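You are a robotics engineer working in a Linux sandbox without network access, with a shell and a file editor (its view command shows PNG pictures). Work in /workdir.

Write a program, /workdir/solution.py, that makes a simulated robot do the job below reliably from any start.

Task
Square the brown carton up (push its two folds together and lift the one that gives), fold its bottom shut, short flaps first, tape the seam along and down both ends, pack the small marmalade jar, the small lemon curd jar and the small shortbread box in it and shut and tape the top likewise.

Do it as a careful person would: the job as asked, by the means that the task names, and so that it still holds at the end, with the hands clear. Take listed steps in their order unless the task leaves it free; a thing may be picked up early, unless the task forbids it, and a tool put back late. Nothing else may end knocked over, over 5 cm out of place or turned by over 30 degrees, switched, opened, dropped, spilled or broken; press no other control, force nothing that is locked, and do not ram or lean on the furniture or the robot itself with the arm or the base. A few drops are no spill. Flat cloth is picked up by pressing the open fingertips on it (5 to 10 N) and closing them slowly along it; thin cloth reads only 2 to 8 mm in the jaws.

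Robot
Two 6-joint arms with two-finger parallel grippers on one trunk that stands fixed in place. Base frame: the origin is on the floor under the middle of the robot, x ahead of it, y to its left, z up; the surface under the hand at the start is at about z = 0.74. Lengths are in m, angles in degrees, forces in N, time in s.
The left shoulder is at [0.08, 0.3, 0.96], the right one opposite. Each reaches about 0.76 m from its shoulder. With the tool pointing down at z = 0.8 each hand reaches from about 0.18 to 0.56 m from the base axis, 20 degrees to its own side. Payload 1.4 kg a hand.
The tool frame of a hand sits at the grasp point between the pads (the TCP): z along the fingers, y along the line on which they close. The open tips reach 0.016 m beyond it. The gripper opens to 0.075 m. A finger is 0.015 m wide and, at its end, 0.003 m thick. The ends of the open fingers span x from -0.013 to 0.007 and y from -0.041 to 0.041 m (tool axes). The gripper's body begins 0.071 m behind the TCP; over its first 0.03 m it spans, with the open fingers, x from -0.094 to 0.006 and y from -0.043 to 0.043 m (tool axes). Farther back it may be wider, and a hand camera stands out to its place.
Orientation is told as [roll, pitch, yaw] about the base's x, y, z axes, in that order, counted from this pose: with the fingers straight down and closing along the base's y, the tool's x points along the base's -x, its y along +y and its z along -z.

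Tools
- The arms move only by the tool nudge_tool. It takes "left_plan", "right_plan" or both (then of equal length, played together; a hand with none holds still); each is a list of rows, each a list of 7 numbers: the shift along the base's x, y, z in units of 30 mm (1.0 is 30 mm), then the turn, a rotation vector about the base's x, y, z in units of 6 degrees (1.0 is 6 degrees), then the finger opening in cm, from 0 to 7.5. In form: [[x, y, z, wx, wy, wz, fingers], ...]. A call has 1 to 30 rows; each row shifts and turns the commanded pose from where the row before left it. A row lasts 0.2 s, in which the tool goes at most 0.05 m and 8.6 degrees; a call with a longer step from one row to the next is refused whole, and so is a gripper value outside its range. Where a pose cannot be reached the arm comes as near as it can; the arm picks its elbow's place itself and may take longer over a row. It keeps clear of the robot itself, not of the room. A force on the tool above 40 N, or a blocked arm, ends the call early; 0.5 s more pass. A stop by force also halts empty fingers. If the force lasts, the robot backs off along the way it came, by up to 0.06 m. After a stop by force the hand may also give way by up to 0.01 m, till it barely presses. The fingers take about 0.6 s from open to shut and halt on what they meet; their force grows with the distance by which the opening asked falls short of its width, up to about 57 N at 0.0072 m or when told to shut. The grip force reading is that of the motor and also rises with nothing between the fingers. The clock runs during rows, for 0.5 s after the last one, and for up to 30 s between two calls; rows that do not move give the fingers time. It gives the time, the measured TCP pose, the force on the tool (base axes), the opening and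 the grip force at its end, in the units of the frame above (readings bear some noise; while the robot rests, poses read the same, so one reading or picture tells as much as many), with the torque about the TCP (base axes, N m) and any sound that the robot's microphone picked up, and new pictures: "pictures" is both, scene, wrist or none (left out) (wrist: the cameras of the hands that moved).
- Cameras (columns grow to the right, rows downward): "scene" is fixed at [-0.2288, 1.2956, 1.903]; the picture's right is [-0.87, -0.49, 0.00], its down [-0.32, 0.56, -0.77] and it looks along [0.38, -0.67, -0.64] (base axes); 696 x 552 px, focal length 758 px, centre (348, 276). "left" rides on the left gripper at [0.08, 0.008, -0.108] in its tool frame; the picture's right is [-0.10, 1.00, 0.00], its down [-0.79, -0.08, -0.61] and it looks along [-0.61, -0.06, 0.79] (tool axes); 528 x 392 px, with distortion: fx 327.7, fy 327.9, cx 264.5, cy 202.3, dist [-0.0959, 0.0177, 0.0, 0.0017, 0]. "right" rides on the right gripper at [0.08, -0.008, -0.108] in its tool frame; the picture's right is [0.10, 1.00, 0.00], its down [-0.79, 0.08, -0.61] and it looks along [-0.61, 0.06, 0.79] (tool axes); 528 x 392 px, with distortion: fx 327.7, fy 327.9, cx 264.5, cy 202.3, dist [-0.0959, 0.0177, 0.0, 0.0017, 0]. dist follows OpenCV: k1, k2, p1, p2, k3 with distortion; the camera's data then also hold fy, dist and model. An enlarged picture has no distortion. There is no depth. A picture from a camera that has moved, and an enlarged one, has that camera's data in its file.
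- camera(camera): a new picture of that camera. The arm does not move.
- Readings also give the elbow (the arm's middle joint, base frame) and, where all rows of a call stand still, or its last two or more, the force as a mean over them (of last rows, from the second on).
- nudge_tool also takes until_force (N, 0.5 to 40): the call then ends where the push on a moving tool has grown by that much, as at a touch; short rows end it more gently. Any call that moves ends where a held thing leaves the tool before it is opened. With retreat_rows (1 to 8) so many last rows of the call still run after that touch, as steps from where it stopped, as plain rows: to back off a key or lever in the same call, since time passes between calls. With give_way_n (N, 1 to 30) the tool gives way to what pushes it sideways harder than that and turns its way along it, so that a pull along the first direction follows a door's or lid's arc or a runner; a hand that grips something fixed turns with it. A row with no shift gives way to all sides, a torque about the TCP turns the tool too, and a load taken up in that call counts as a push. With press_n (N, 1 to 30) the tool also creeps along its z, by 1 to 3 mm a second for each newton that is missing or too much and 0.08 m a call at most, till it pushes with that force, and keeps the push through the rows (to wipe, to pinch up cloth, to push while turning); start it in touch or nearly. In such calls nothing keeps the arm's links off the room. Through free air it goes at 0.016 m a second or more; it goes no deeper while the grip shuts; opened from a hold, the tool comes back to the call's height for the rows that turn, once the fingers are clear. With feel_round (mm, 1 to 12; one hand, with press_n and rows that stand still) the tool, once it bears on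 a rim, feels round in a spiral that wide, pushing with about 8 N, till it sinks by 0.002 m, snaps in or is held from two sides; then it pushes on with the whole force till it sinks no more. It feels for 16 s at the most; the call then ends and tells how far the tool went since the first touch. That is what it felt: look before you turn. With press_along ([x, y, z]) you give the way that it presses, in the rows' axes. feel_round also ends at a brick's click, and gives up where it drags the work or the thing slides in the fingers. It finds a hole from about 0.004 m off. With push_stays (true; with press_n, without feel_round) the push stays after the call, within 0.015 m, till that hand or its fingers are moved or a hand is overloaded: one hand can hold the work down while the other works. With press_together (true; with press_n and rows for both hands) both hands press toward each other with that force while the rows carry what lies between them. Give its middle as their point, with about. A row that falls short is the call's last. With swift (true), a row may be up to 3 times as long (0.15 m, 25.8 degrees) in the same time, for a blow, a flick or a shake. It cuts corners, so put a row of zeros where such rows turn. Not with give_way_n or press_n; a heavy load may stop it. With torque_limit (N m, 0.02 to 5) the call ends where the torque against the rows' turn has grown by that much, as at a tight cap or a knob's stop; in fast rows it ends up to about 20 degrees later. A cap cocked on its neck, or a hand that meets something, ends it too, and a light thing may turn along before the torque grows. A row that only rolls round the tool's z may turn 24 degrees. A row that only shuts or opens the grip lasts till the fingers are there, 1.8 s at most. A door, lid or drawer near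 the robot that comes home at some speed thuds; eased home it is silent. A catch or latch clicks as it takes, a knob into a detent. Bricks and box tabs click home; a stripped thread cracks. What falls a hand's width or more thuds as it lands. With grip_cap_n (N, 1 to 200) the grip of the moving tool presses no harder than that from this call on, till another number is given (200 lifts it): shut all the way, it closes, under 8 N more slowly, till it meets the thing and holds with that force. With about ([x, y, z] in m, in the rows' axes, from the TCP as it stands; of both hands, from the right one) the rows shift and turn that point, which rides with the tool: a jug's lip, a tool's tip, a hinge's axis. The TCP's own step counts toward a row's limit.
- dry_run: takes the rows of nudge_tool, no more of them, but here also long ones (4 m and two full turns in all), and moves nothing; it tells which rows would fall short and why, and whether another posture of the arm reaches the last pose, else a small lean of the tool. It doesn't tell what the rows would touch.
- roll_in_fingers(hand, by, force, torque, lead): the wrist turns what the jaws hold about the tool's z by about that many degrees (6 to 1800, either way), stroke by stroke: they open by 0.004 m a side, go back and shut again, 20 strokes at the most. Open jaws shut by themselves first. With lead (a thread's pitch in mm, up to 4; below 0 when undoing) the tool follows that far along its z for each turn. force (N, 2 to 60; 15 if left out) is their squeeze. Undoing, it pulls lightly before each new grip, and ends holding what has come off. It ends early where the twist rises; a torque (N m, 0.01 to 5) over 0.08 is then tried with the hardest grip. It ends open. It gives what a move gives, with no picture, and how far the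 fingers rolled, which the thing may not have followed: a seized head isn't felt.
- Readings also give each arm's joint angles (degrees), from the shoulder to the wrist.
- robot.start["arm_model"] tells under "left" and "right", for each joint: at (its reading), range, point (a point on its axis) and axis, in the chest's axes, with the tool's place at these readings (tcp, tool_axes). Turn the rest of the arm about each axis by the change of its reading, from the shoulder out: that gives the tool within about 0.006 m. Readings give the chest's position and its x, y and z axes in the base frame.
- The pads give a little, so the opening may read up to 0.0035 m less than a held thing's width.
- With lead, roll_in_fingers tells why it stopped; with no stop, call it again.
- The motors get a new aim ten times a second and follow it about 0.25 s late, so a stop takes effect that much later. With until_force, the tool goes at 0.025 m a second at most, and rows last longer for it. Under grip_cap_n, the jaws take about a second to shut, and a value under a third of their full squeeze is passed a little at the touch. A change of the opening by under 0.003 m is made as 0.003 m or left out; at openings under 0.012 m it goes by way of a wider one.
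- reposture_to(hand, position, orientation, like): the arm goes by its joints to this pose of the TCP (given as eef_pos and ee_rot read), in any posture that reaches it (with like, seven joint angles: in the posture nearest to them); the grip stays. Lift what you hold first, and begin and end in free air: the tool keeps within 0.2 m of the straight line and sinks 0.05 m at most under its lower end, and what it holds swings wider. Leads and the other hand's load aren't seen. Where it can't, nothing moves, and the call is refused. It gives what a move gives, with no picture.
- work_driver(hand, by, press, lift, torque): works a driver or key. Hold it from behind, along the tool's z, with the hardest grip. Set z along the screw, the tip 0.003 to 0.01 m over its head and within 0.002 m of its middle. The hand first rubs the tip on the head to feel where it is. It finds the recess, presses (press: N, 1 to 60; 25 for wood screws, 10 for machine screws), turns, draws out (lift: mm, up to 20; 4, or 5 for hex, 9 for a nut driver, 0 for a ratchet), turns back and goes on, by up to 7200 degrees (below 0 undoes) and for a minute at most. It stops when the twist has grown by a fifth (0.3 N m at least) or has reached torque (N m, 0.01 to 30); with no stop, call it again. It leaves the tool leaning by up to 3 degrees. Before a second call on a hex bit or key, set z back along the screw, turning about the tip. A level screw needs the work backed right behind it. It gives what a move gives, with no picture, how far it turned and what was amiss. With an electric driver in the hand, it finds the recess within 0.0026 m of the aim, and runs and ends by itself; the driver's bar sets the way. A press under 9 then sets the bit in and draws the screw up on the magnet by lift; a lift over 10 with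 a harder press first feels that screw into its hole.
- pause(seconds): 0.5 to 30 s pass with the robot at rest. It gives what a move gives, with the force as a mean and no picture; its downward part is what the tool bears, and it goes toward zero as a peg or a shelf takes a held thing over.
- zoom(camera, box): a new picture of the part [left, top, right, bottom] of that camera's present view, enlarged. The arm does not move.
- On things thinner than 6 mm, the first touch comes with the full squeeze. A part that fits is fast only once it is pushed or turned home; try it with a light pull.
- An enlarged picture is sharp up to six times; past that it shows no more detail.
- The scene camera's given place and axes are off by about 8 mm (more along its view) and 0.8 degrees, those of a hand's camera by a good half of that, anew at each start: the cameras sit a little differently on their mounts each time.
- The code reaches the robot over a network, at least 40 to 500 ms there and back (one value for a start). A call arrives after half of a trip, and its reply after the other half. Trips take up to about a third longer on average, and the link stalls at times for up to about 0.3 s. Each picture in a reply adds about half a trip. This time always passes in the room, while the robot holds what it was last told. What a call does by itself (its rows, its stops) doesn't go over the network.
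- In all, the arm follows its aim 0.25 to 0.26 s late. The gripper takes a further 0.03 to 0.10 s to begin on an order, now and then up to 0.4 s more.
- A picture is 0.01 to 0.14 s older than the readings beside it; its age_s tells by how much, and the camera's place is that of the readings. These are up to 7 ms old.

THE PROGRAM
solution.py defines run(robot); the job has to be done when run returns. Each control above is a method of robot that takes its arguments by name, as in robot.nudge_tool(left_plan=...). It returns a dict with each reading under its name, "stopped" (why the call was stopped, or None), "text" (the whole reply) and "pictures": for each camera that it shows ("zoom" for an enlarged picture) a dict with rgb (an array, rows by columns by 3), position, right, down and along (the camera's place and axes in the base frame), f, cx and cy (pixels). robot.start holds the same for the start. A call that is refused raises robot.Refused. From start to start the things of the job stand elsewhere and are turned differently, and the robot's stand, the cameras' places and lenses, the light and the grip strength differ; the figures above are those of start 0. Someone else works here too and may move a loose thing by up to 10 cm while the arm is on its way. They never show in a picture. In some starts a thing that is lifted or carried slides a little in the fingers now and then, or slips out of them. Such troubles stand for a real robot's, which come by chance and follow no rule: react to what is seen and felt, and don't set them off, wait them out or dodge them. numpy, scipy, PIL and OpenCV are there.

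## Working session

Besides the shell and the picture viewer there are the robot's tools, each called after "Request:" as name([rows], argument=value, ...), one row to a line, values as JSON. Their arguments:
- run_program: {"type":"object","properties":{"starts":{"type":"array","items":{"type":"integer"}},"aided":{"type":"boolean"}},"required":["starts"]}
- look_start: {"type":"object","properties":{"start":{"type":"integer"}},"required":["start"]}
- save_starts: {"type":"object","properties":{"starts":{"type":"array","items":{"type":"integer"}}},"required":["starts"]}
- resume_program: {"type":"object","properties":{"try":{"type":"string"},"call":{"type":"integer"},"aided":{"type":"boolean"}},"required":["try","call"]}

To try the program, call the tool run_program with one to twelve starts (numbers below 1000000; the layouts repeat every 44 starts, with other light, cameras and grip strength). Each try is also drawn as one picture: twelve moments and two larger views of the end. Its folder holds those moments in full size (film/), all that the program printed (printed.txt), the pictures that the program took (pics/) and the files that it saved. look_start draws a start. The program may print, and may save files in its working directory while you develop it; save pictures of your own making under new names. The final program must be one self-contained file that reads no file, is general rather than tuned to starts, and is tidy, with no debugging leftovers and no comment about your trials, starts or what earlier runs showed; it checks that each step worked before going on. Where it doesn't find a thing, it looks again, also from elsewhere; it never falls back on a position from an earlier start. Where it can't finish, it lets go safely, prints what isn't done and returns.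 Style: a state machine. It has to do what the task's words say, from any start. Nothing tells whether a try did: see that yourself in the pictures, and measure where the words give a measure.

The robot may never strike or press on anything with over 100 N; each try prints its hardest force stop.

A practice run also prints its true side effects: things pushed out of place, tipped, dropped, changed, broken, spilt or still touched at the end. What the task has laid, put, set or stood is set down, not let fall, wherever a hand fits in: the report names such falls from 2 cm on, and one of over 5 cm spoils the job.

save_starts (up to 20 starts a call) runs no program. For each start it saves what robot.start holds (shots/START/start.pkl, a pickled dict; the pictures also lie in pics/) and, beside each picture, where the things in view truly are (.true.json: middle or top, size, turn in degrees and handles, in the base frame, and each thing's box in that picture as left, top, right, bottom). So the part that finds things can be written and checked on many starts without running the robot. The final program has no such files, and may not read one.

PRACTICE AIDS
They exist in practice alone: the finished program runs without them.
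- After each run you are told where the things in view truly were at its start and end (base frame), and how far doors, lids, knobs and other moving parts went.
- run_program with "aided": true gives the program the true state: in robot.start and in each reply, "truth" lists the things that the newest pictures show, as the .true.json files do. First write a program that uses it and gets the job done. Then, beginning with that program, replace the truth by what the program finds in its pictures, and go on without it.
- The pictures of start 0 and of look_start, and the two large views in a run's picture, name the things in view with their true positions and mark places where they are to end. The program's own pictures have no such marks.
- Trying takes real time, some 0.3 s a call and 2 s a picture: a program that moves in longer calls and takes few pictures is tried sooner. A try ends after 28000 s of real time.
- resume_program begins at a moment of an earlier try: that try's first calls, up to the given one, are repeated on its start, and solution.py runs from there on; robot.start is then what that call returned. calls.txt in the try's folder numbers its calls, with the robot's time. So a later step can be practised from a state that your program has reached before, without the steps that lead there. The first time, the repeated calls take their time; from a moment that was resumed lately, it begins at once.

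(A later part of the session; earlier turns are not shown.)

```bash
        hand, arm, turn = thing.hand, self.arms[thing.hand], pose(0 * EZ, rot(EZ, turn))
        self.travel(grip=7.5, **{hand: self.hover(hand, thing.pose @ turn @ first)})
        planned = thing.pose
        self.find(thing, [self.view(hand)], [hand])
        if apart(planned, thing.pose)[0] > 0.025 or abs(wrap(azimuth(planned[:3, 0]) - azimuth(thing.pose[:3, 0]))) > 12:
            raise Trouble(f"the {thing.name} has been moved")
        T = thing.pose @ turn @ first
        if apart(self.goal(hand), T)[0] > 0.12:
            self.travel(**{hand: self.hover(hand, T)})
        self.move(step=0.02, **{hand: [self.hover(hand, T, 0.035), T]})
        self.settle([hand], 0.0025)
        if abs(self.fingers(hand, 0, 200 if thing is self.gun else 30) - thing.width) > 0.0035:
            self.fingers(hand, 7.5)
            raise Trouble(f"the {thing.name} is not held right")
        self.holding[hand], self.grip_on = thing, grip
        balls = np.column_stack([apply(inv(grip), thing.balls[:, :3]), thing.balls[:, 3]])
        arm.carry([balls], thing.weight, apply(inv(grip), (-0.02 * (thing is self.gun), 0, 0.03)), apply(inv(grip), ROLLER * (thing is self.gun)))
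        self.move(step=0.02, **{hand: eased(hand, shifted(T, EZ * 0.035))})

    def still_held(self, thing):
        return abs(self.width(thing.hand) - thing.width) < 0.006

    def release(self, thing, opening=7.5):
        """Let the table or the carton take the weight, then open the fingers."""
        hand = thing.hand
        self.arms[hand].carry()
        self.move(loose=True, **{hand: (self.goal(hand), -EZ * 2)})
        self.fingers(hand, opening)
        self.holding[hand] = None

    def set_down(self, thing, place):
        hand, T = thing.hand, place @ self.grip_on
        self.travel(**{hand: eased(hand, shifted(T, EZ * 0.03))})
        thing.pose = place
        if not self.still_held(thing):
            raise Trouble(f"the {thing.name} has slipped")
        self.move(step=0.01, loose=True, **{hand: shifted(T, EZ * 0.002)})
        self.release(thing)
        self.move(loose=True, **{hand: self.hover(hand, T, 0.06)})

    def shift(self, thing, grips, places, next_grip=None, rolls=(0,)):
        """Move a thing to the first of the places that the hand can serve and where it can take it with the next grip."""
        hand, blocks, ways = thing.hand, self.obstacles(thing), self.takes(thing, grips, rolls)[:6]
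        for place in places:
            for way in ways:
                if all(self.room(hand, place @ grip, blocks, margin=7) > 0.012 for grip in (way[1], way[1] if next_grip is None else next_grip)):
                    self.lift(thing, *way)
                    return self.set_down(thing, place)
        raise Trouble(f"there is no way to move the {thing.name}")
E
cat > fin/g_job.py <<'E'


# ---------------------------------------------------------------- the job

REST = {h: pose(vec(0.27, 0.40 * SIDE[h], 0.97), leaning(heading(20 * SIDE[h]), 0)) for h in HANDS}
FOLDING_TURN, TAPING_TURN = -85.0, -70.0
TRIES_PER_STATE, MOST_STEPS = 5, 130


class Job(Bench):
    """A state machine. Each state does one step and checks it; `next_state` picks the following one from what is then known."""

    def __init__(self, robot):
        super().__init__(robot)
        self.setbacks = collections.Counter()
        self.spot = self.gun_home = self.gun_rest = self.pinch_frame = None
        self.unsure = False

    def run(self):
        for _ in range(MOST_STEPS):
            state = self.next_state()
            if state is None:
                break
            try:
                state()
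            except (Trouble, self.robot.Refused) as trouble:
                print(f"{state.__name__}: {trouble}")
                self.setbacks[state.__name__] += 1
                self.let_go()
                if self.setbacks[state.__name__] >= TRIES_PER_STATE:
                    break
        self.let_go()
        print("Not done: " + "; ".join(self.undone()) if self.undone() else "Done.")

    def next_state(self):
        box = self.box
        if self.spot is None:
            return self.survey
        if self.unsure:
            return self.take_stock
        if box is None:
            if any(map(self.in_the_way, self.items)):
                return self.park_item
            if self.gun_home is None or not self.takes(self.gun, [TAPING_GRIP]) or self.in_the_way(self.gun):
                return self.stage_gun
            return self.square_up if self.near(self.flat_place(), self.squaring_place(), 0.025, 7) else self.drag_flat
        if box.lying:
            return self.stand_up
        if box.depth == LOW and len(self.packed) < len(self.items):
            return self.pack if self.near(box.place, self.folding_place(), 0.04, 15) else self.bring_back
        if all(box.taped.values()):
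            if box.depth == LOW:
                return None if self.gun_is_home() else self.return_gun
            return self.roll_over if self.near(box.place, self.steering_goal(), 0.025, 7) else self.steer
        if self.holding["left"] == "seam":
            return self.tape
        if min(box.flaps["front"], box.flaps["back"]) > 75:
            return self.tape if self.near(box.place, self.steering_goal(), 0.025, 9) else self.steer
        if box.flaps["left"] < 35:
            return self.fold_left
        if box.flaps["left"] < 75 and max(box.flaps["front"], box.flaps["back"]) < 20:
            return self.crease_left
        return self.fold_long if self.holding["left"] == "flap" else self.fold_right

    def undone(self):
        box = self.box
        bottom, taped = box is not None and box.depth == LOW, box is not None and all(box.taped.values())
        steps = [("square the carton up", box is not None), ("shut and tape the bottom", bottom or taped)]
        steps += [(f"pack the {thing.name}", thing in self.packed) for thing in self.items]
        steps += [("shut and tape the top", bottom and taped), ("put the tape gun back", self.gun_is_home())]
        return [step for step, done in steps if not done]

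    # Where the work is done. All of it moves nearer where the leaflet stands close.

    def near(self, place, goal, distance, angle):
        return norm(place[:2] - goal[:2]) < distance and abs(wrap(place[2] - goal[2])) < angle

    def flat_place(self):
        return vec(*self.flat.pose[:2, 3], azimuth(self.flat.pose[:3, 0]))

    def squaring_place(self):
        return vec(min(0.415, self.spot - 0.135), 0.0, -90)

    def folding_place(self):
        return vec(min(0.37, self.spot - 0.11), 0.0, FOLDING_TURN)

    def taping_place(self):
        return vec(min(0.385, self.spot - 0.125), -0.05, TAPING_TURN)

    def steering_goal(self):
        return vec(min(0.38, self.spot - 0.135), 0.0, -90) if all(self.box.taped.values()) else self.taping_place()

    def work_zone(self):
        """The part of the table that the carton and the hands need."""
        x = self.folding_place()[0]
        blocks = [block(on_table(x, 0), (-0.3, -0.26, -0.1), (0.18, 0.31, 0.3))]
        if self.box is None:
            now, goal = self.flat_place(), self.squaring_place()
            for share in np.linspace(0, 1, 9):
                blocks.append(block(on_table(*(now + share * wrap(goal - now))), (-0.2, -0.14, -0.1), (0.2, 0.14, 0.3)))
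        return blocks

    def in_the_way(self, thing):
        blocks = self.work_zone() + (self.gun.blocks(self.gun_rest) if thing is not self.gun else [])
        return (distance_to(blocks, apply(thing.pose, thing.balls[:, :3])) - thing.balls[:, 3]).min() < 0

    def gun_is_home(self):
        return self.gun_home is None or (apart(self.gun.pose, self.gun_home)[0] < 0.035 and apart(self.gun.pose, self.gun_home)[1] < 20)

    # Getting ready

    def survey(self):
        """Look the table over, calibrate the arms by the pictures, and find everything."""
        views = self.survey_views(vec(0.01, -0.01, 0.012) * self.setbacks["survey"])
        calibrate(self.arms, views)
        for arm in self.arms.values():
            arm.goal = arm.place(self.last)
            arm.q = arm.joints(arm.goal)
        self.find_table(views)
        for thing in (self.flat, self.leaflet, self.gun, *self.items):
            if not self.search(thing, views):
                raise Trouble(f"the {thing.name} is not seen")
        self.orient_flat(views)
        foot = apply(self.leaflet.pose, [(0, y, 0) for y in np.linspace(-0.21, 0.21, 22)])
        self.spot = (foot[:, 0] + 1.5 * np.maximum(np.abs(foot[:, 1] + 0.02) - 0.12, 0)).min()
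        self.choose_gun_rest()

    def choose_gun_rest(self):
        """A place beside the work where the gun can wait, ready to be taken for taping."""
        blocks = self.work_zone() + self.leaflet.blocks()
        places = self.free_places(self.gun, blocks, 0.02, (160, 170, 180), lambda T: apart(T, on_table(0.38, -0.42, 170))[0] + abs(T[1, 0] - 0.17) / 9)
        self.gun_rest = next((T for T in places if self.room("right", T @ TAPING_GRIP, self.obstacles(self.gun)[-2:], margin=10) > 0.02), None)
        if self.gun_rest is None:
            raise Trouble("there is no room for the tape gun")

    def shift_item(self, thing, blocks, gap, must_be_handy):
        """Move an item clear of the blocks, if possible to where it can be taken with the fingers upright."""
        def cost(T):
            reach = norm((T[:3, 3] - shoulder(thing.hand)) * LEVEL)
            return apart(T, thing.pose)[0] + 5 * max(0, reach - 0.45) + 0.05 * (T[:3, 0] @ outward(thing.hand, T[:3, 3]))

        places = self.free_places(thing, blocks, gap, range(0, 360, 30), cost)
        grips = [item_grip(thing, pitch) for pitch in range(0, 51, 10)]
        self.shift(thing, grips, places, self.packing_grip(thing) if must_be_handy else None, (0, 12, -12, 24, -24) if thing.period > 90 else (0,))

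    def park_item(self):
        """Move the nearest item that lies where the work is to be done."""
        movable = [t for t in self.items if self.in_the_way(t)]
        thing = max(movable, key=lambda t: bool(self.takes(t, [item_grip(t, pitch) for pitch in (10, 30, 50)])) - t.pose[0, 3] / 9)
        spare = [(T, half + 0.03) for T, half in self.obstacles(thing)[:-2] + self.gun.blocks(self.gun_rest)]
        self.shift_item(thing, self.work_zone() + spare, 0.012, False)

    def carrying_grips(self):
        return [turned(CARRYING_GRIP, CARRYING_GRIP[:3, 3], EY, -pitch) for pitch in (0, 12, 24)]

    def lay_gun_across(self, grips, next_grip):
        """Lay the gun sideways to the arm: only so can the wrist take it from the other end."""
        def cost(T):
            return apart(T, self.gun.pose)[0] + abs(T[:3, 0] @ outward("right", T[:3, 3])) / 3

        self.shift(self.gun, grips, self.free_places(self.gun, self.obstacles(self.gun), 0.02, range(0, 360, 10), cost), next_grip)

    def stage_gun(self):
        """Bring the gun to its waiting place, changing the grip on the way."""
        if self.takes(self.gun, [TAPING_GRIP]):
            self.shift(self.gun, [TAPING_GRIP], [self.gun_rest])
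        else:
            self.lay_gun_across(self.carrying_grips(), TAPING_GRIP)

    def lift(self, thing, *way):
        super().lift(thing, *way)
        if thing is self.gun and self.gun_home is None:
            self.gun_home = thing.pose

    def drag_flat(self):
        """Slide the flat carton, under a fingertip of each hand, toward where it can be squared up."""
        self.see_flat()
        now, goal, blocks = self.flat_place(), self.squaring_place(), self.obstacles(self.flat)
        if any(map(self.in_the_way, self.items)):
            return
        turn = wrap(goal[2] - now[2])
        if abs(turn) > 50:
            goal, turn = vec(min(0.37, self.spot - 0.225), 0, 0), math.copysign(min(60, abs(turn) - 20), turn)
        shares = np.linspace(0, 1, 3 + int(abs(turn) / 12))
        paths = {}
        for hand in HANDS:
            s = SIDE[hand]
            tips = [vec(*(now + t * (goal - now))[:2], TABLE + 0.011) + s * 0.092 * heading(90 + (t - 0.5) * turn) for t in shares]
            options = [[tip(p, leaning(heading(-s * bearing), slant)) for p in tips] for bearing in (50, 70, 90, 110) for slant in (25, 35)]
            paths[hand] = max(options, key=lambda path: min(min(self.room(hand, T, blocks, 0), joint_margin(hand, T) / 400) for T in path))

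        def sliding(path):
            return [(B, 2.4 * unit(B[:3, 3] - A[:3, 3] + 1e-6) - EZ * 8) for A, B in zip(path, path[1:])] + [(path[-1], -EZ * 8)]

        self.travel(grip=0, **{h: shifted(p[0], EZ * 0.03) for h, p in paths.items()})
        self.move(step=0.012, **{h: [p[0], (p[0], -EZ * 8)] for h, p in paths.items()})
        self.move(step=0.012, **{h: sliding(p) for h, p in paths.items()})
        self.move(**{h: [p[-1], shifted(p[-1], EZ * 0.04)] for h, p in paths.items()})
        self.flat.pose = on_table(*goal[:2], now[2] + turn)
        self.see_flat()

    # Squaring up

    def square_up(self):
        """Stop the left fold with one hand, push the right fold at it with the other, and lift the right fold as it gives."""
        self.see_flat()
        if not self.near(self.flat_place(), self.squaring_place(), 0.035, 9):
            return
        frame = self.flat.pose

        def move(step=0.012, **paths):
            self.move(step=step, **{h: placed(frame, p) for h, p in paths.items()})

        def tip_at(hand):
            return tip_of(inv(frame) @ self.at(hand))

        stop, pusher = tip(vec(-0.182, 0, 0), aim(lean(EX, 48), -EY)), tip(vec(0.19, 0, 0), aim(lean(-EX, 35), -EY))
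        self.travel(grip=0, settle=0.003, left=frame @ shifted(stop, EZ * 0.025), right=frame @ shifted(pusher, EZ * 0.025))
        move(0.008, left=shifted(stop, -EZ * 0.008), right=shifted(pusher, -EZ * 0.008))
        stop, pusher = shifted(stop, EZ * tip_at("left")[2]), shifted(pusher, EZ * (tip_at("right")[2] + 0.005))
        move(left=(stop, -EZ * 8), right=pusher)
        move(0.006, right=shifted(pusher, -EX * 0.036))
        pusher = shifted(pusher, EX * (tip_at("right")[0] - 0.184) - EZ * 0.002)
        self.move(grip=0.8, rest=3, right=frame @ pusher)
        move(right=(pusher, -EZ * 4))
        move(left=(stop, EX * 3 - EZ * 8), right=(shifted(pusher, -EX * 0.004), -EX * 9 - EZ * 2))
        pusher = shifted(pusher, EX * (tip_at("right")[0] - tip_of(pusher)[0] + 0.002))

        def raised(angle, along=0.0, down=0.0):
            fold = 0.14 * vec(cos(angle), 0, sin(angle))
            return shifted(pusher, fold - vec(0.14, 0, 0.005)), -unit(fold + 0.2 * EX) * along - EZ * down

        move(left=(stop, EX * 21 - EZ * 8), right=(pusher, -EX * 25 - EZ * 2))
        move(0.006, right=raised(12, 25))
        move(0.008, left=[(stop, EX * push - EZ * 8) for push in (10, 6)], right=[raised(20, 14), raised(30, 9)])
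        move(left=(stop, EX * 3 - EZ * 8), right=[raised(40, 7), *(raised(angle, 6) for angle in (50, 60, 70, 80)), raised(88, down=6)])
        move(0.03, left=[shifted(stop, vec(-0.02, 0, 0.02)), shifted(stop, vec(-0.1, 0, 0.13))])
        move(right=[raised(angle, down=6) for angle in (98, 105, 113, 120, 128, 135)])
        move(right=[raised(125, down=3), raised(115, down=2), raised(105), shifted(raised(95)[0], EZ * 0.005), shifted(raised(80)[0], EZ * 0.05)])
        self.box = Box((*apply(frame, (-0.057, -0.0455, 0))[:2], self.flat_place()[2]), TALL, True, 10)
        self.take_stock()

    def stand_up(self):
        """Take the lying carton by its upper flap and stand it on the table, that end up."""
        box = self.box
        along, slant, tilts = ((0.045, 42, ((28, 0.02, 22), (26, 0, 20), (17, 0, 13), (8, 0, 6), (0, 0, 0))) if box.depth == TALL else
                               (0.03, 25, ((52, 0.012, 42), (40, 0.008, 30), (36, 0, 27), (24, 0, 18), (12, 0, 9), (0, 0, 0))))
        frame = box.back_frame()
        T = frame @ shifted(pinching(along, 0.045, slant, -22), -0.003 * EY)
        self.travel(grip=6, settle=0.003, right=shifted(T, frame[:3, :3] @ vec(0.01, -0.005, 0.048)))
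        self.move(step=0.015, right=T)
        self.pinch("right")
        box.lying, box.place = False, self.folding_place()
        goal = box.frame()
        edge = apply(goal, (0, -SHORT, -box.depth))
        path = [shifted(turned(goal, edge, goal[:3, 0], tilt), EZ * height) @ pinching(along, 0.045, slant, own - tilt) for tilt, height, own in tilts]
        lifted = [shifted(T, EZ * 0.03)] + [pose(T[:3, 3] + EZ * 0.1, frame[:3, :3] @ pinching(along, 0, slant, -48)[:3, :3])] * (box.depth == TALL)
        self.move(step=0.02, right=lifted + path[:-4])
        self.move(step=0.012, right=path[-4:])
        self.settle(["right"], 0.003, 1)
        self.move(right=(self.goal("right"), -EZ * 4))
        if box.depth == LOW:
            self.unpinch("right")
        self.see_box([h for h in HANDS if not self.holding[h]])

    # Folding the flaps

    def pinch(self, hand):
        if not 0.001 < self.fingers(hand, 0) < 0.006:
            self.fingers(hand, 5)
            raise Trouble(f"the {hand} hand has not got the flap")
        self.holding[hand] = "flap"

    def unpinch(self, hand, opening=6):
        self.move(loose=True, **{hand: self.goal(hand)})
        self.fingers(hand, opening)
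        self.holding[hand] = None

    def hold_back_flap(self):
        """Pinch the back flap with the right hand and draw the carton to where its flaps are folded."""
        box, hold = self.box, pinching(0.045, 0.045, 42, 0)
        T = box.back_frame() @ pinching(0.045, 0.045, 42, box.flaps["back"])
        self.travel(grip=6, settle=0.003, right=shifted(T, -0.06 * T[:3, 2]))
        self.move(step=0.02, right=T)
        self.pinch("right")
        box.place, box.flaps["back"] = self.folding_place(), 0.0
        self.move(step=0.012, deg=3, right=[(box.frame() @ hold, -EZ * 2), (box.frame() @ hold, -EZ * 4)])

    def bring_back(self):
        self.hold_back_flap()
        self.unpinch("right")
        self.see_box()

    def fold_left(self):
        """With the right hand holding the carton, push it square and fold the left flap in."""
        box = self.box
        if not self.holding["right"]:
            self.hold_back_flap()
            self.see_box(["left"])
        frame = box.back_frame()
        if box.skew > 3:
            corner = tip(vec(-LONG - 0.002, -0.055, -0.022), rot(EX, 15) @ leaning(EX, 52))
            self.travel(grip=0, settle=0.003, left=frame @ shifted(corner, -EX * (0.025 + 2 * SHORT * sin(box.skew))))
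            self.move(step=0.008, left=frame @ corner)
            self.move(step=0.02, left=placed(frame, [shifted(corner, -EX * 0.025), on_short_flap("left", 0, gap=0.02)]))
            self.settle(["left"], 0.003, 1)
        else:
            self.travel(grip=0, settle=0.003, left=frame @ on_short_flap("left", 0, gap=0.02)[0])
        box.place, box.skew = vec(*frame[:2, 3], box.place[2]), 0.0
        self.move(step=0.012, left=placed(frame, [on_short_flap("left", a, min(3, a / 7)) for a in (0, 15, 30, 45, 60, 75, 90, 100)]))
        self.move(left=placed(frame, [on_short_flap("left", 75, gap=0.01), shifted(on_short_flap("left", 50, gap=0.02)[0], vec(-0.06, 0, 0.02))]))
        box.flaps["left"] = 53.0
        self.unpinch("right")
        self.see_box()
        if box.flaps["left"] < 35:
            raise Trouble("the left flap has not folded")

    def crease_left(self):
        """Squeeze the left flap right round against its wall, so that it springs back no further than level."""
        box, frame = self.box, self.box.frame()
        first = min(box.flaps["left"] - 3, 60)
        above, _, opening = creasing(first, aside=EZ * 0.03)
        self.travel(grip=opening, settle=0.003, left=frame @ above)
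        self.move(step=0.012, left=placed(frame, [creasing(first), creasing(70, 2), *(creasing(angle, 3) for angle in (90, 105, 120, 135))]))
        self.move(step=0.004, rest=2, loose=True, left=placed(frame, [creasing(150, 1), creasing(160), creasing(172)]))
        self.move(step=0.02, loose=True, left=placed(frame, [*map(creasing, (150, 130, 105)), creasing(80, aside=EZ * 0.01), creasing(80, aside=vec(-0.02, 0, 0.045))]))
        box.flaps["left"] = 90.0
        self.see_box()
        if box.flaps["left"] < 75:
            raise Trouble("the left flap springs back")

    def fold_right(self):
        """With the left hand holding the back flap, fold the right flap in and trap it under the back flap."""
        box = self.box
        frame, first = box.back_frame(), box.flaps["back"] if box.flaps["back"] > 12 else 0.0

        def held(angle, down=5.0):
            return pinching(-0.085, 0.05, 74, angle), -EZ * down

        T = frame @ held(first)[0]
        self.travel(grip=5, settle=0.003, left=shifted(T, -0.06 * T[:3, 2]))
        self.move(step=0.02, left=T)
        self.pinch("left")
        if box.flaps["right"] < 75 or first < 25:
            box.place = self.folding_place() if not self.near(box.place, self.folding_place(), 0.02, 8) else vec(*frame[:2, 3], box.place[2])
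            frame = box.frame()
            self.move(step=0.012, deg=3, left=placed(frame, [held(0, 2), held(0, 4)]))
            box.flaps["back"] = 0.0
            self.see_box(["right"])
            seen, first = box.frame(), max(0.0, box.flaps["right"] - 10)
            self.travel(grip=0, settle=0.003, right=seen @ on_short_flap("right", first, gap=0.02)[0])
            self.move(step=0.015, right=placed(seen, [on_short_flap("right", a, min(a / 15, 2 + a / 35)) for a in np.linspace(first, 100, 8)]))
            self.move(step=0.012, left=placed(frame, [held(angle) for angle in (15, 30, 44)]))
            self.move(right=[shifted(self.goal("right"), seen[:3, :3] @ way) for way in (vec(0, -0.015, 0.03), vec(0.01, -0.015, 0.085), vec(0.07, -0.08, 0.09))])
        box.place, box.flaps["back"], box.flaps["right"] = self.taping_place(), 40.0, 88.0
        self.pinch_frame = box.frame()
        self.move(step=0.01, deg=3, left=placed(self.pinch_frame, [held(44, 2.5), held(44)]))
        self.see_box(["right"])
        if box.flaps["right"] < 60 or box.flaps["back"] < 20:
            raise Trouble("the right flap is not held down")

    def fold_long(self):
        """Fold the front flap down with the right hand, then the back flap with the left, which ends up holding both."""
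        box, frame = self.box, self.box.frame()
        first = max(0.0, box.flaps["front"] - 8)
        self.travel(grip=0, settle=0.003, right=frame @ on_front_flap(first, gap=0.02)[0])
        pushes = placed(frame, [on_front_flap(a, np.interp(a, (0, 15, 30, 75, 90), (0, 3, 5, 8, 11))) for a in np.linspace(first, 90, 7)])
        hold, across = self.goal("left"), frame[:3, 1]

        def braced(T, push):
            force = -0.8 * across * (push @ across)
            return hold, np.r_[force - EZ * 7, np.cross((tip_of(T) - tip_of(hold)) * LEVEL, force)]

        self.move(step=0.012, left=[braced(*push) for push in pushes], right=pushes)
        if self.miss("right")[2] > 0.012:
            raise Trouble("the front flap does not go down")
        eased_off = self.pinch_frame @ pinching(-0.085, 0.05, 74, 25)
        self.move(step=0.012, left=(eased_off, -EZ))
        self.unpinch("left", 3)
        self.move(left=shifted(eased_off, -0.055 * eased_off[:3, 2]))
        box.flaps.update(front=90.0, back=25.0)
        self.travel(grip=4.6, left=frame @ shifted(across_seam(22, gap=0.015), EZ * 0.02))
        self.move(left=frame @ across_seam(22, gap=0.01))
        self.settle(["left"], 0.003, 1)
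        front = self.goal("right")
        left = [(across_seam(angle, -10), pushing("back", angle) * force) for angle, force in ((22, 0), (32, 2), (45, 5), (60, 7), (75, 9))]
        left += [(across_seam(90, -8), vec(0, -2, -11)), (across_seam(90), -EZ * 16)]
        right = [(front, across * force - EZ * 10) for force in (0, 0, 2, 3, 2)] + [(front, -EZ * 8)]
        self.move(step=0.012, left=placed(frame, left), right=right)
        if self.miss("left")[2] > 0.012:
            raise Trouble("the back flap does not go down")
        self.move(right=[front, shifted(front, EZ * 0.03), shifted(front, frame[:3, :3] @ vec(0.07, -0.03, 0.05))])
        self.move(deg=3, left=(frame @ across_seam(90, slant=35), -EZ * 15))
        box.flaps["back"], self.holding["left"] = 90.0, "seam"
        self.see_box(["right"])
        if min(box.flaps["front"], box.flaps["back"]) < 70:
            raise Trouble("the long flaps are not both down")

    # Taping

    def tape(self):
        """Lay a strip up the right end and along the seam while the left hand holds the carton, and cut it beyond the left end."""
        box, gun = self.box, self.gun
        if not self.takes(gun, [TAPING_GRIP]):
            return self.stage_gun()
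        self.lift(gun, *self.takes(gun, [TAPING_GRIP])[0])
        self.move(right=eased("right", shifted(self.goal("right"), EZ * 0.08)))
        if not self.holding["left"]:
            self.see_box(["left"])
            T = box.frame() @ tip(vec(-0.075, 0, 0.004), leaning(EX, 30))
            self.travel(grip=4.6, left=shifted(T, EZ * 0.025))
            self.move(step=0.01, left=[(T, -EZ * 2), (T, -EZ * 14)])
            self.holding["left"] = "seam"
        frame, hold = box.frame(), self.goal("left")

        def roll(stations, braces=(), step=0.006, rest=0):
            holder = {"left": [(hold, frame[:3, 0] * force - EZ * 14) for force in braces]} if braces else {}
            self.move(step=step, rest=rest, right=placed(frame, stations), **holder)
            return apply(inv(frame) @ self.at("right") @ inv(TAPING_GRIP), ROLLER) * vec(-1, 1, 1) - EZ * 0.002

        self.travel(right=frame @ taping(-0.17, -0.03, 5)[0])
        roll([taping(-0.14, -0.052, 5)], step=0.015)
        self.settle(["right"])
        self.heard = ""
        wall = roll([taping(-0.116, -0.052, 5), taping(-0.112, -0.052, 5, 6)], (0, 3), rest=1)[0]
        if not -0.135 < wall < -0.09:
            raise Trouble("the roller does not meet the carton's end")
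        roll([taping(wall - 0.003, -0.01, 8, 6), taping(wall - 0.003, 0.012, 12, 4), taping(wall + 0.012, 0.028, 15, 1), taping(wall + 0.03, 0.028, 20)], (3, 2, 0))
        top = min(roll([taping(wall + 0.03, 0.012, 22), taping(wall + 0.03, 0.012, 22, 1, 6)])[2], 0.03)
        if min(top, roll([taping(wall + 0.055, top, 30, 1, 6)])[2]) < -0.008:
            raise Trouble("the roller is not on the carton's top")
        self.move(step=0.04, deg=8, left=[hold, *(shifted(hold, frame[:3, :3] @ way) for way in (vec(-0.03, 0, 0.02), vec(-0.16, 0, 0.06)))])
        self.holding["left"] = None
        self.travel(left=REST["left"])
        roll([taping(wall + 0.11, top, 40, 0, 6), taping(wall + 0.2, top, 45, 0, 6), taping(wall + 0.225, top, 45, 0, 2), taping(wall + 0.226, top - 0.047, 45)], step=0.008)
        for slant in (25, 10, -5):
            if "snap" not in self.heard:
                roll([taping(wall + 0.231, top - 0.047, slant)], step=0.03)
        roll([taping(0.15, 0, 15), taping(0.15, 0.07, 15), taping(-0.1, 0.09, 15)], step=0.04)
        self.set_down(gun, self.gun_rest)
        views = self.see_box()
        if not self.tape_seen(views):
            raise Trouble("the strip has not been laid whole")
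        box.taped["right"] = True
        if not box.taped["left"]:
            box.swap_ends()

    def tape_seen(self, views):
        return "rip" in self.heard and min(self.box.flaps["front"], self.box.flaps["back"]) > 75

    def steer(self):
        """Turn and shift the shut carton by two opposite corners, as far toward its goal as one stroke goes."""
        box, goal = self.box, self.steering_goal()
        if all(box.taped.values()) and abs(wrap(goal[2] - box.place[2])) > 90:
            box.swap_ends()
        turn = (goal[2] - box.place[2] + 120) % 360 - 120
        way, options = math.copysign(1, turn), []
        for diagonal, bearing in ((-9.6, box.place[2] + 45), (9.6, box.place[2] - 45)):
            bearing = 90 + wrap(bearing - 90, 180)
            stroke = way * np.clip(47 - way * (bearing - 90), 0, abs(turn))
            options.append((abs(stroke) - 100 * (abs(bearing - 90) > 55) - abs(bearing - 90) / 99, diagonal, bearing, stroke))
        _, diagonal, bearing, stroke = max(options)
        tall = box.depth == TALL
        end = vec(*(goal[:2] if stroke == turn else (min(0.345 if tall else 0.37, self.spot - 0.145), 0)), box.place[2] + stroke)

        def stations(hand, share, gap, height=-0.038, force=0.0):
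            at = bearing + share * stroke
            foot = vec(*(box.place + share * (end - box.place))[:2], TABLE)
            return shifted(round_corner(hand, at, diagonal, box.depth + height, gap), foot), -SIDE[hand] * force * heading(at + diagonal)

        force, shares = 2.5 if tall else 4.0, np.linspace(0, 1, 3 + int(abs(stroke) / 12))
        self.travel(grip=6, **{h: stations(h, 0, 0.02, 0.02)[0] for h in HANDS})
        self.move(**{h: stations(h, 0, 0.016) for h in HANDS})
        self.move(step=0.01, rest=1, loose=True, **{h: [stations(h, 0, 0), stations(h, 0, 0, force=force)] for h in HANDS})
        self.move(step=0.02, deg=7, loose=True, **{h: [stations(h, share, 0, force=force) for share in shares[1:]] for h in HANDS})
        self.move(step=0.02, loose=True, **{h: [stations(h, 1, 0.003), stations(h, 1, 0.016), stations(h, 1, 0.02, 0.02)] for h in HANDS})
        box.place = end
        self.see_box()

    def roll_over(self):
        """Clamp the carton between both hands and roll it away onto its back wall."""
        box = self.box
        end = vec(min(0.41, self.spot - 0.105), 0, box.place[2])

        def stations(hand, angle, gap=0.0, back=0.0, force=0.0):
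            foot = on_table(*(box.place + (end - box.place) * angle / 90))
            return placed(foot, (on_end_corner(hand, angle, gap, back), SIDE[hand] * EX * force))

        self.travel(grip=6, settle=0.004, **{h: stations(h, 0, 0.016, 0.008)[0] for h in HANDS})
        self.move(step=0.01, rest=1, loose=True, **{h: [stations(h, 0), stations(h, 0, force=8)] for h in HANDS})
        self.move(step=0.015, deg=5, loose=True, **{h: [stations(h, angle, force=8) for angle in (10, 22, 35, 45, 60, 75, 90)] for h in HANDS})
        self.move(step=0.02, deg=8, loose=True, **{h: [stations(h, 90, *off) for off in ((0.002, 0), (0.012, 0.012), (0.025, 0.05))] for h in HANDS})
        taped, self.box = box, Box((*apply(on_table(*end), -0.0125 * EY)[:2], end[2]), LOW, True)
        views = self.see_box()
        if taped.match(views)[0] > agreement(views, self.box.shape(self.box.numbers()))[0]:
            self.box = taped
            raise Trouble("the carton has not rolled over")

    # Packing

    def packing_grip(self, thing):
        return item_grip(thing, 0 if thing.period > 90 else 10)

    def pack(self):
        """Put the next item in, first fetching it nearer if it cannot be taken with the fingers upright."""
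        box, thing = self.box, next(t for t in self.items if t not in self.packed)
        hand, grip = thing.hand, self.packing_grip(thing)
        ways = self.takes(thing, [grip])
        if not ways:
            return self.shift_item(thing, self.obstacles(thing), 0.04, True)
        self.lift(thing, *ways[0])
        self.see_box([OTHER[hand]])
        places = placed(on_table(*box.place), packing_way(thing, len(self.packed) - 1))
        path = [eased(hand, T @ grip) for T in places]
        self.travel(settle=0.003, **{hand: path[0]})
        if not self.still_held(thing):
            raise Trouble(f"the {thing.name} has slipped")
        self.move(step=0.015, **{hand: path[1:-1]})
        self.move(step=0.008, loose=True, **{hand: path[-1]})
        self.release(thing, thing.width * 100 + (1.0 if thing.period > 90 else 1.9))
        self.packed.append(thing)
        thing.pose = on_table(*places[-1][:2, 3], box.place[2]) @ pose(EZ * 0.008)
        above = eased(hand, shifted(path[0], box.frame()[:3, 1] * 0.04 * (hand == "left")))
        self.move(step=0.025, loose=True, **{hand: [shifted(path[-1], places[-1][:3, 2] * 0.04), path[1], path[0], (above, 0 * EZ, 7.5)]})
        seen = thing.refine([self.view(hand)], thing.pose)[1] > thing.least_share / 2
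        views = self.see_box()
        if not seen and self.search(thing, views + self.survey_views()):
            self.packed.remove(thing)
            raise Trouble(f"the {thing.name} is not in the carton")

    # Ending

    def return_gun(self):
        """Put the gun back where it lay, changing the grip on the way, and see that it is there."""
        if not self.takes(self.gun, self.carrying_grips()):
            return self.lay_gun_across([TAPING_GRIP], CARRYING_GRIP)
        self.shift(self.gun, self.carrying_grips(), [shifted(self.gun_home, vec(x, y, 0)) for y in (0, -0.012, -0.024) for x in (0, -0.015, 0.015)])
        self.find(self.gun, self.look(self.gun.pose[:3, 3], ["right"], (60, 70, 50)), ["right"])

    def take_stock(self):
        """See afresh how the carton lies."""
        self.unsure = False
        if self.box is not None and self.box.lying and self.box.depth == TALL:
            views = self.look(self.box.middle())
            T, share = self.flat.refine(views, self.flat.pose)
            if share > 0.6 and agreement(views, [(apply(T, self.flat.parts[0][0]), "card")])[0] > self.box.match(views)[0]:
                self.flat.pose, self.box = T, None
                raise Trouble("the carton is still flat")
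        if self.box is not None:
            self.see_box()

    def let_go(self):
        """Set down what the hands carry, open them and take them clear."""
        self.unsure = self.box is not None
        for hand in HANDS[::-1]:
            thing = self.holding[hand]
            for action in (self.put_by, self.withdraw, self.rise, self.withdraw):
                try:
                    action(hand, thing)
                except (Trouble, self.robot.Refused):
                    continue
                if action == self.withdraw:
                    break

    def put_by(self, hand, thing):
        if isinstance(thing, Thing):
            if self.still_held(thing):
                self.rise(hand, thing)
                return self.set_down(thing, self.gun_rest if thing is self.gun else thing.pose)
            thing.pose = on_table(*self.at(hand)[:2, 3], azimuth(thing.pose[:3, 0]))
        self.arms[hand].carry()
        if thing:
            self.unpinch(hand)

    def rise(self, hand, _):
        self.move(loose=True, **{hand: eased(hand, shifted(self.goal(hand), EZ * 0.07))})

    def withdraw(self, hand, _):
        self.travel(**{hand: REST[hand]})


def run(robot):
    Job(robot).run()
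E
sed -i 's/^import itertools/import collections\nimport itertools/' fin/a_geometry.py; cat tools/fake.py; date
```

```text
"""offline check on an ideal robot: python3 tools/fake.py START [-v]"""
import sys,os,pickle,glob,re,runpy,json,time
exec(open('/workdir/fin/a_geometry.py').read()); exec(open('/workdir/fin/b_motion.py').read())
os.makedirs('/tmp/fake',exist_ok=True); os.chdir('/tmp/fake')
class Fake:
    class Refused(Exception): pass
    def __init__(s,n):
        s.n=n; s.start=pickle.load(open(f'/workdir/shots/{n}/start.pkl','rb')); s.T={h:read_pose(s.start,h) for h in HANDS}; s.W={h:.075 for h in HANDS}; s.t=0.; s.calls=0
        s.mount={h:inv(s.T[h])@camera_pose(s.start['pictures'][h]) for h in HANDS}
    def reply(s,**k):
        r=dict(clock=round(s.t,1),stopped=None,text='',pictures={},**k); s.calls+=1
        for h in HANDS:
            r[h+'_eef_pos']=s.T[h][:3,3]; r[h+'_ee_rot']=Rotation.from_matrix(s.T[h][:3,:3]@DOWN.T).as_euler('xyz',degrees=True); r[h+'_ft_force']=np.zeros(3); r[h+'_gripper_width']=s.W[h]
        return r
    def nudge_tool(s,left_plan=None,right_plan=None,**k):
        P={h:p for h,p in (('left',left_plan),('right',right_plan)) if p}
        for i in range(len(next(iter(P.values())))):
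            for h,p in P.items():
                r=np.array(p[i]); s.T[h]=pose(s.T[h][:3,3]+r[:3]*.03,from_rotvec(r[3:6]*6)@s.T[h][:3,:3]); s.W[h]=r[6]/100
                assert norm(r[:3])*.03<=.05 and norm(r[3:6])*6<=8.6 and 0<=r[6]<=7.5
            s.t+=.2
        s.t+=.7
        return s.reply()
    def pause(s,seconds): return s.reply()
    def camera(s,camera):
        r=s.reply(); C=s.T[camera]@s.mount[camera]; r['pictures']={camera:{**s.start['pictures'][camera],'position':C[:3,3],'right':C[:3,0],'down':C[:3,1],'along':C[:3,2]}}; s.t+=.3; return r
if __name__=='__main__':
  for n in [int(a) for a in sys.argv[1:] if a.isdigit()]:
    R=Fake(n); t=time.time(); runpy.run_path('/workdir/solution.py')['run'](R); print(n,'end t',round(R.t),'calls',R.calls,'cpu',round(time.time()-t)); print(open('log.txt').read()[-1500:] if '-v' in sys.argv else '',end='')
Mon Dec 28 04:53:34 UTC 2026
```

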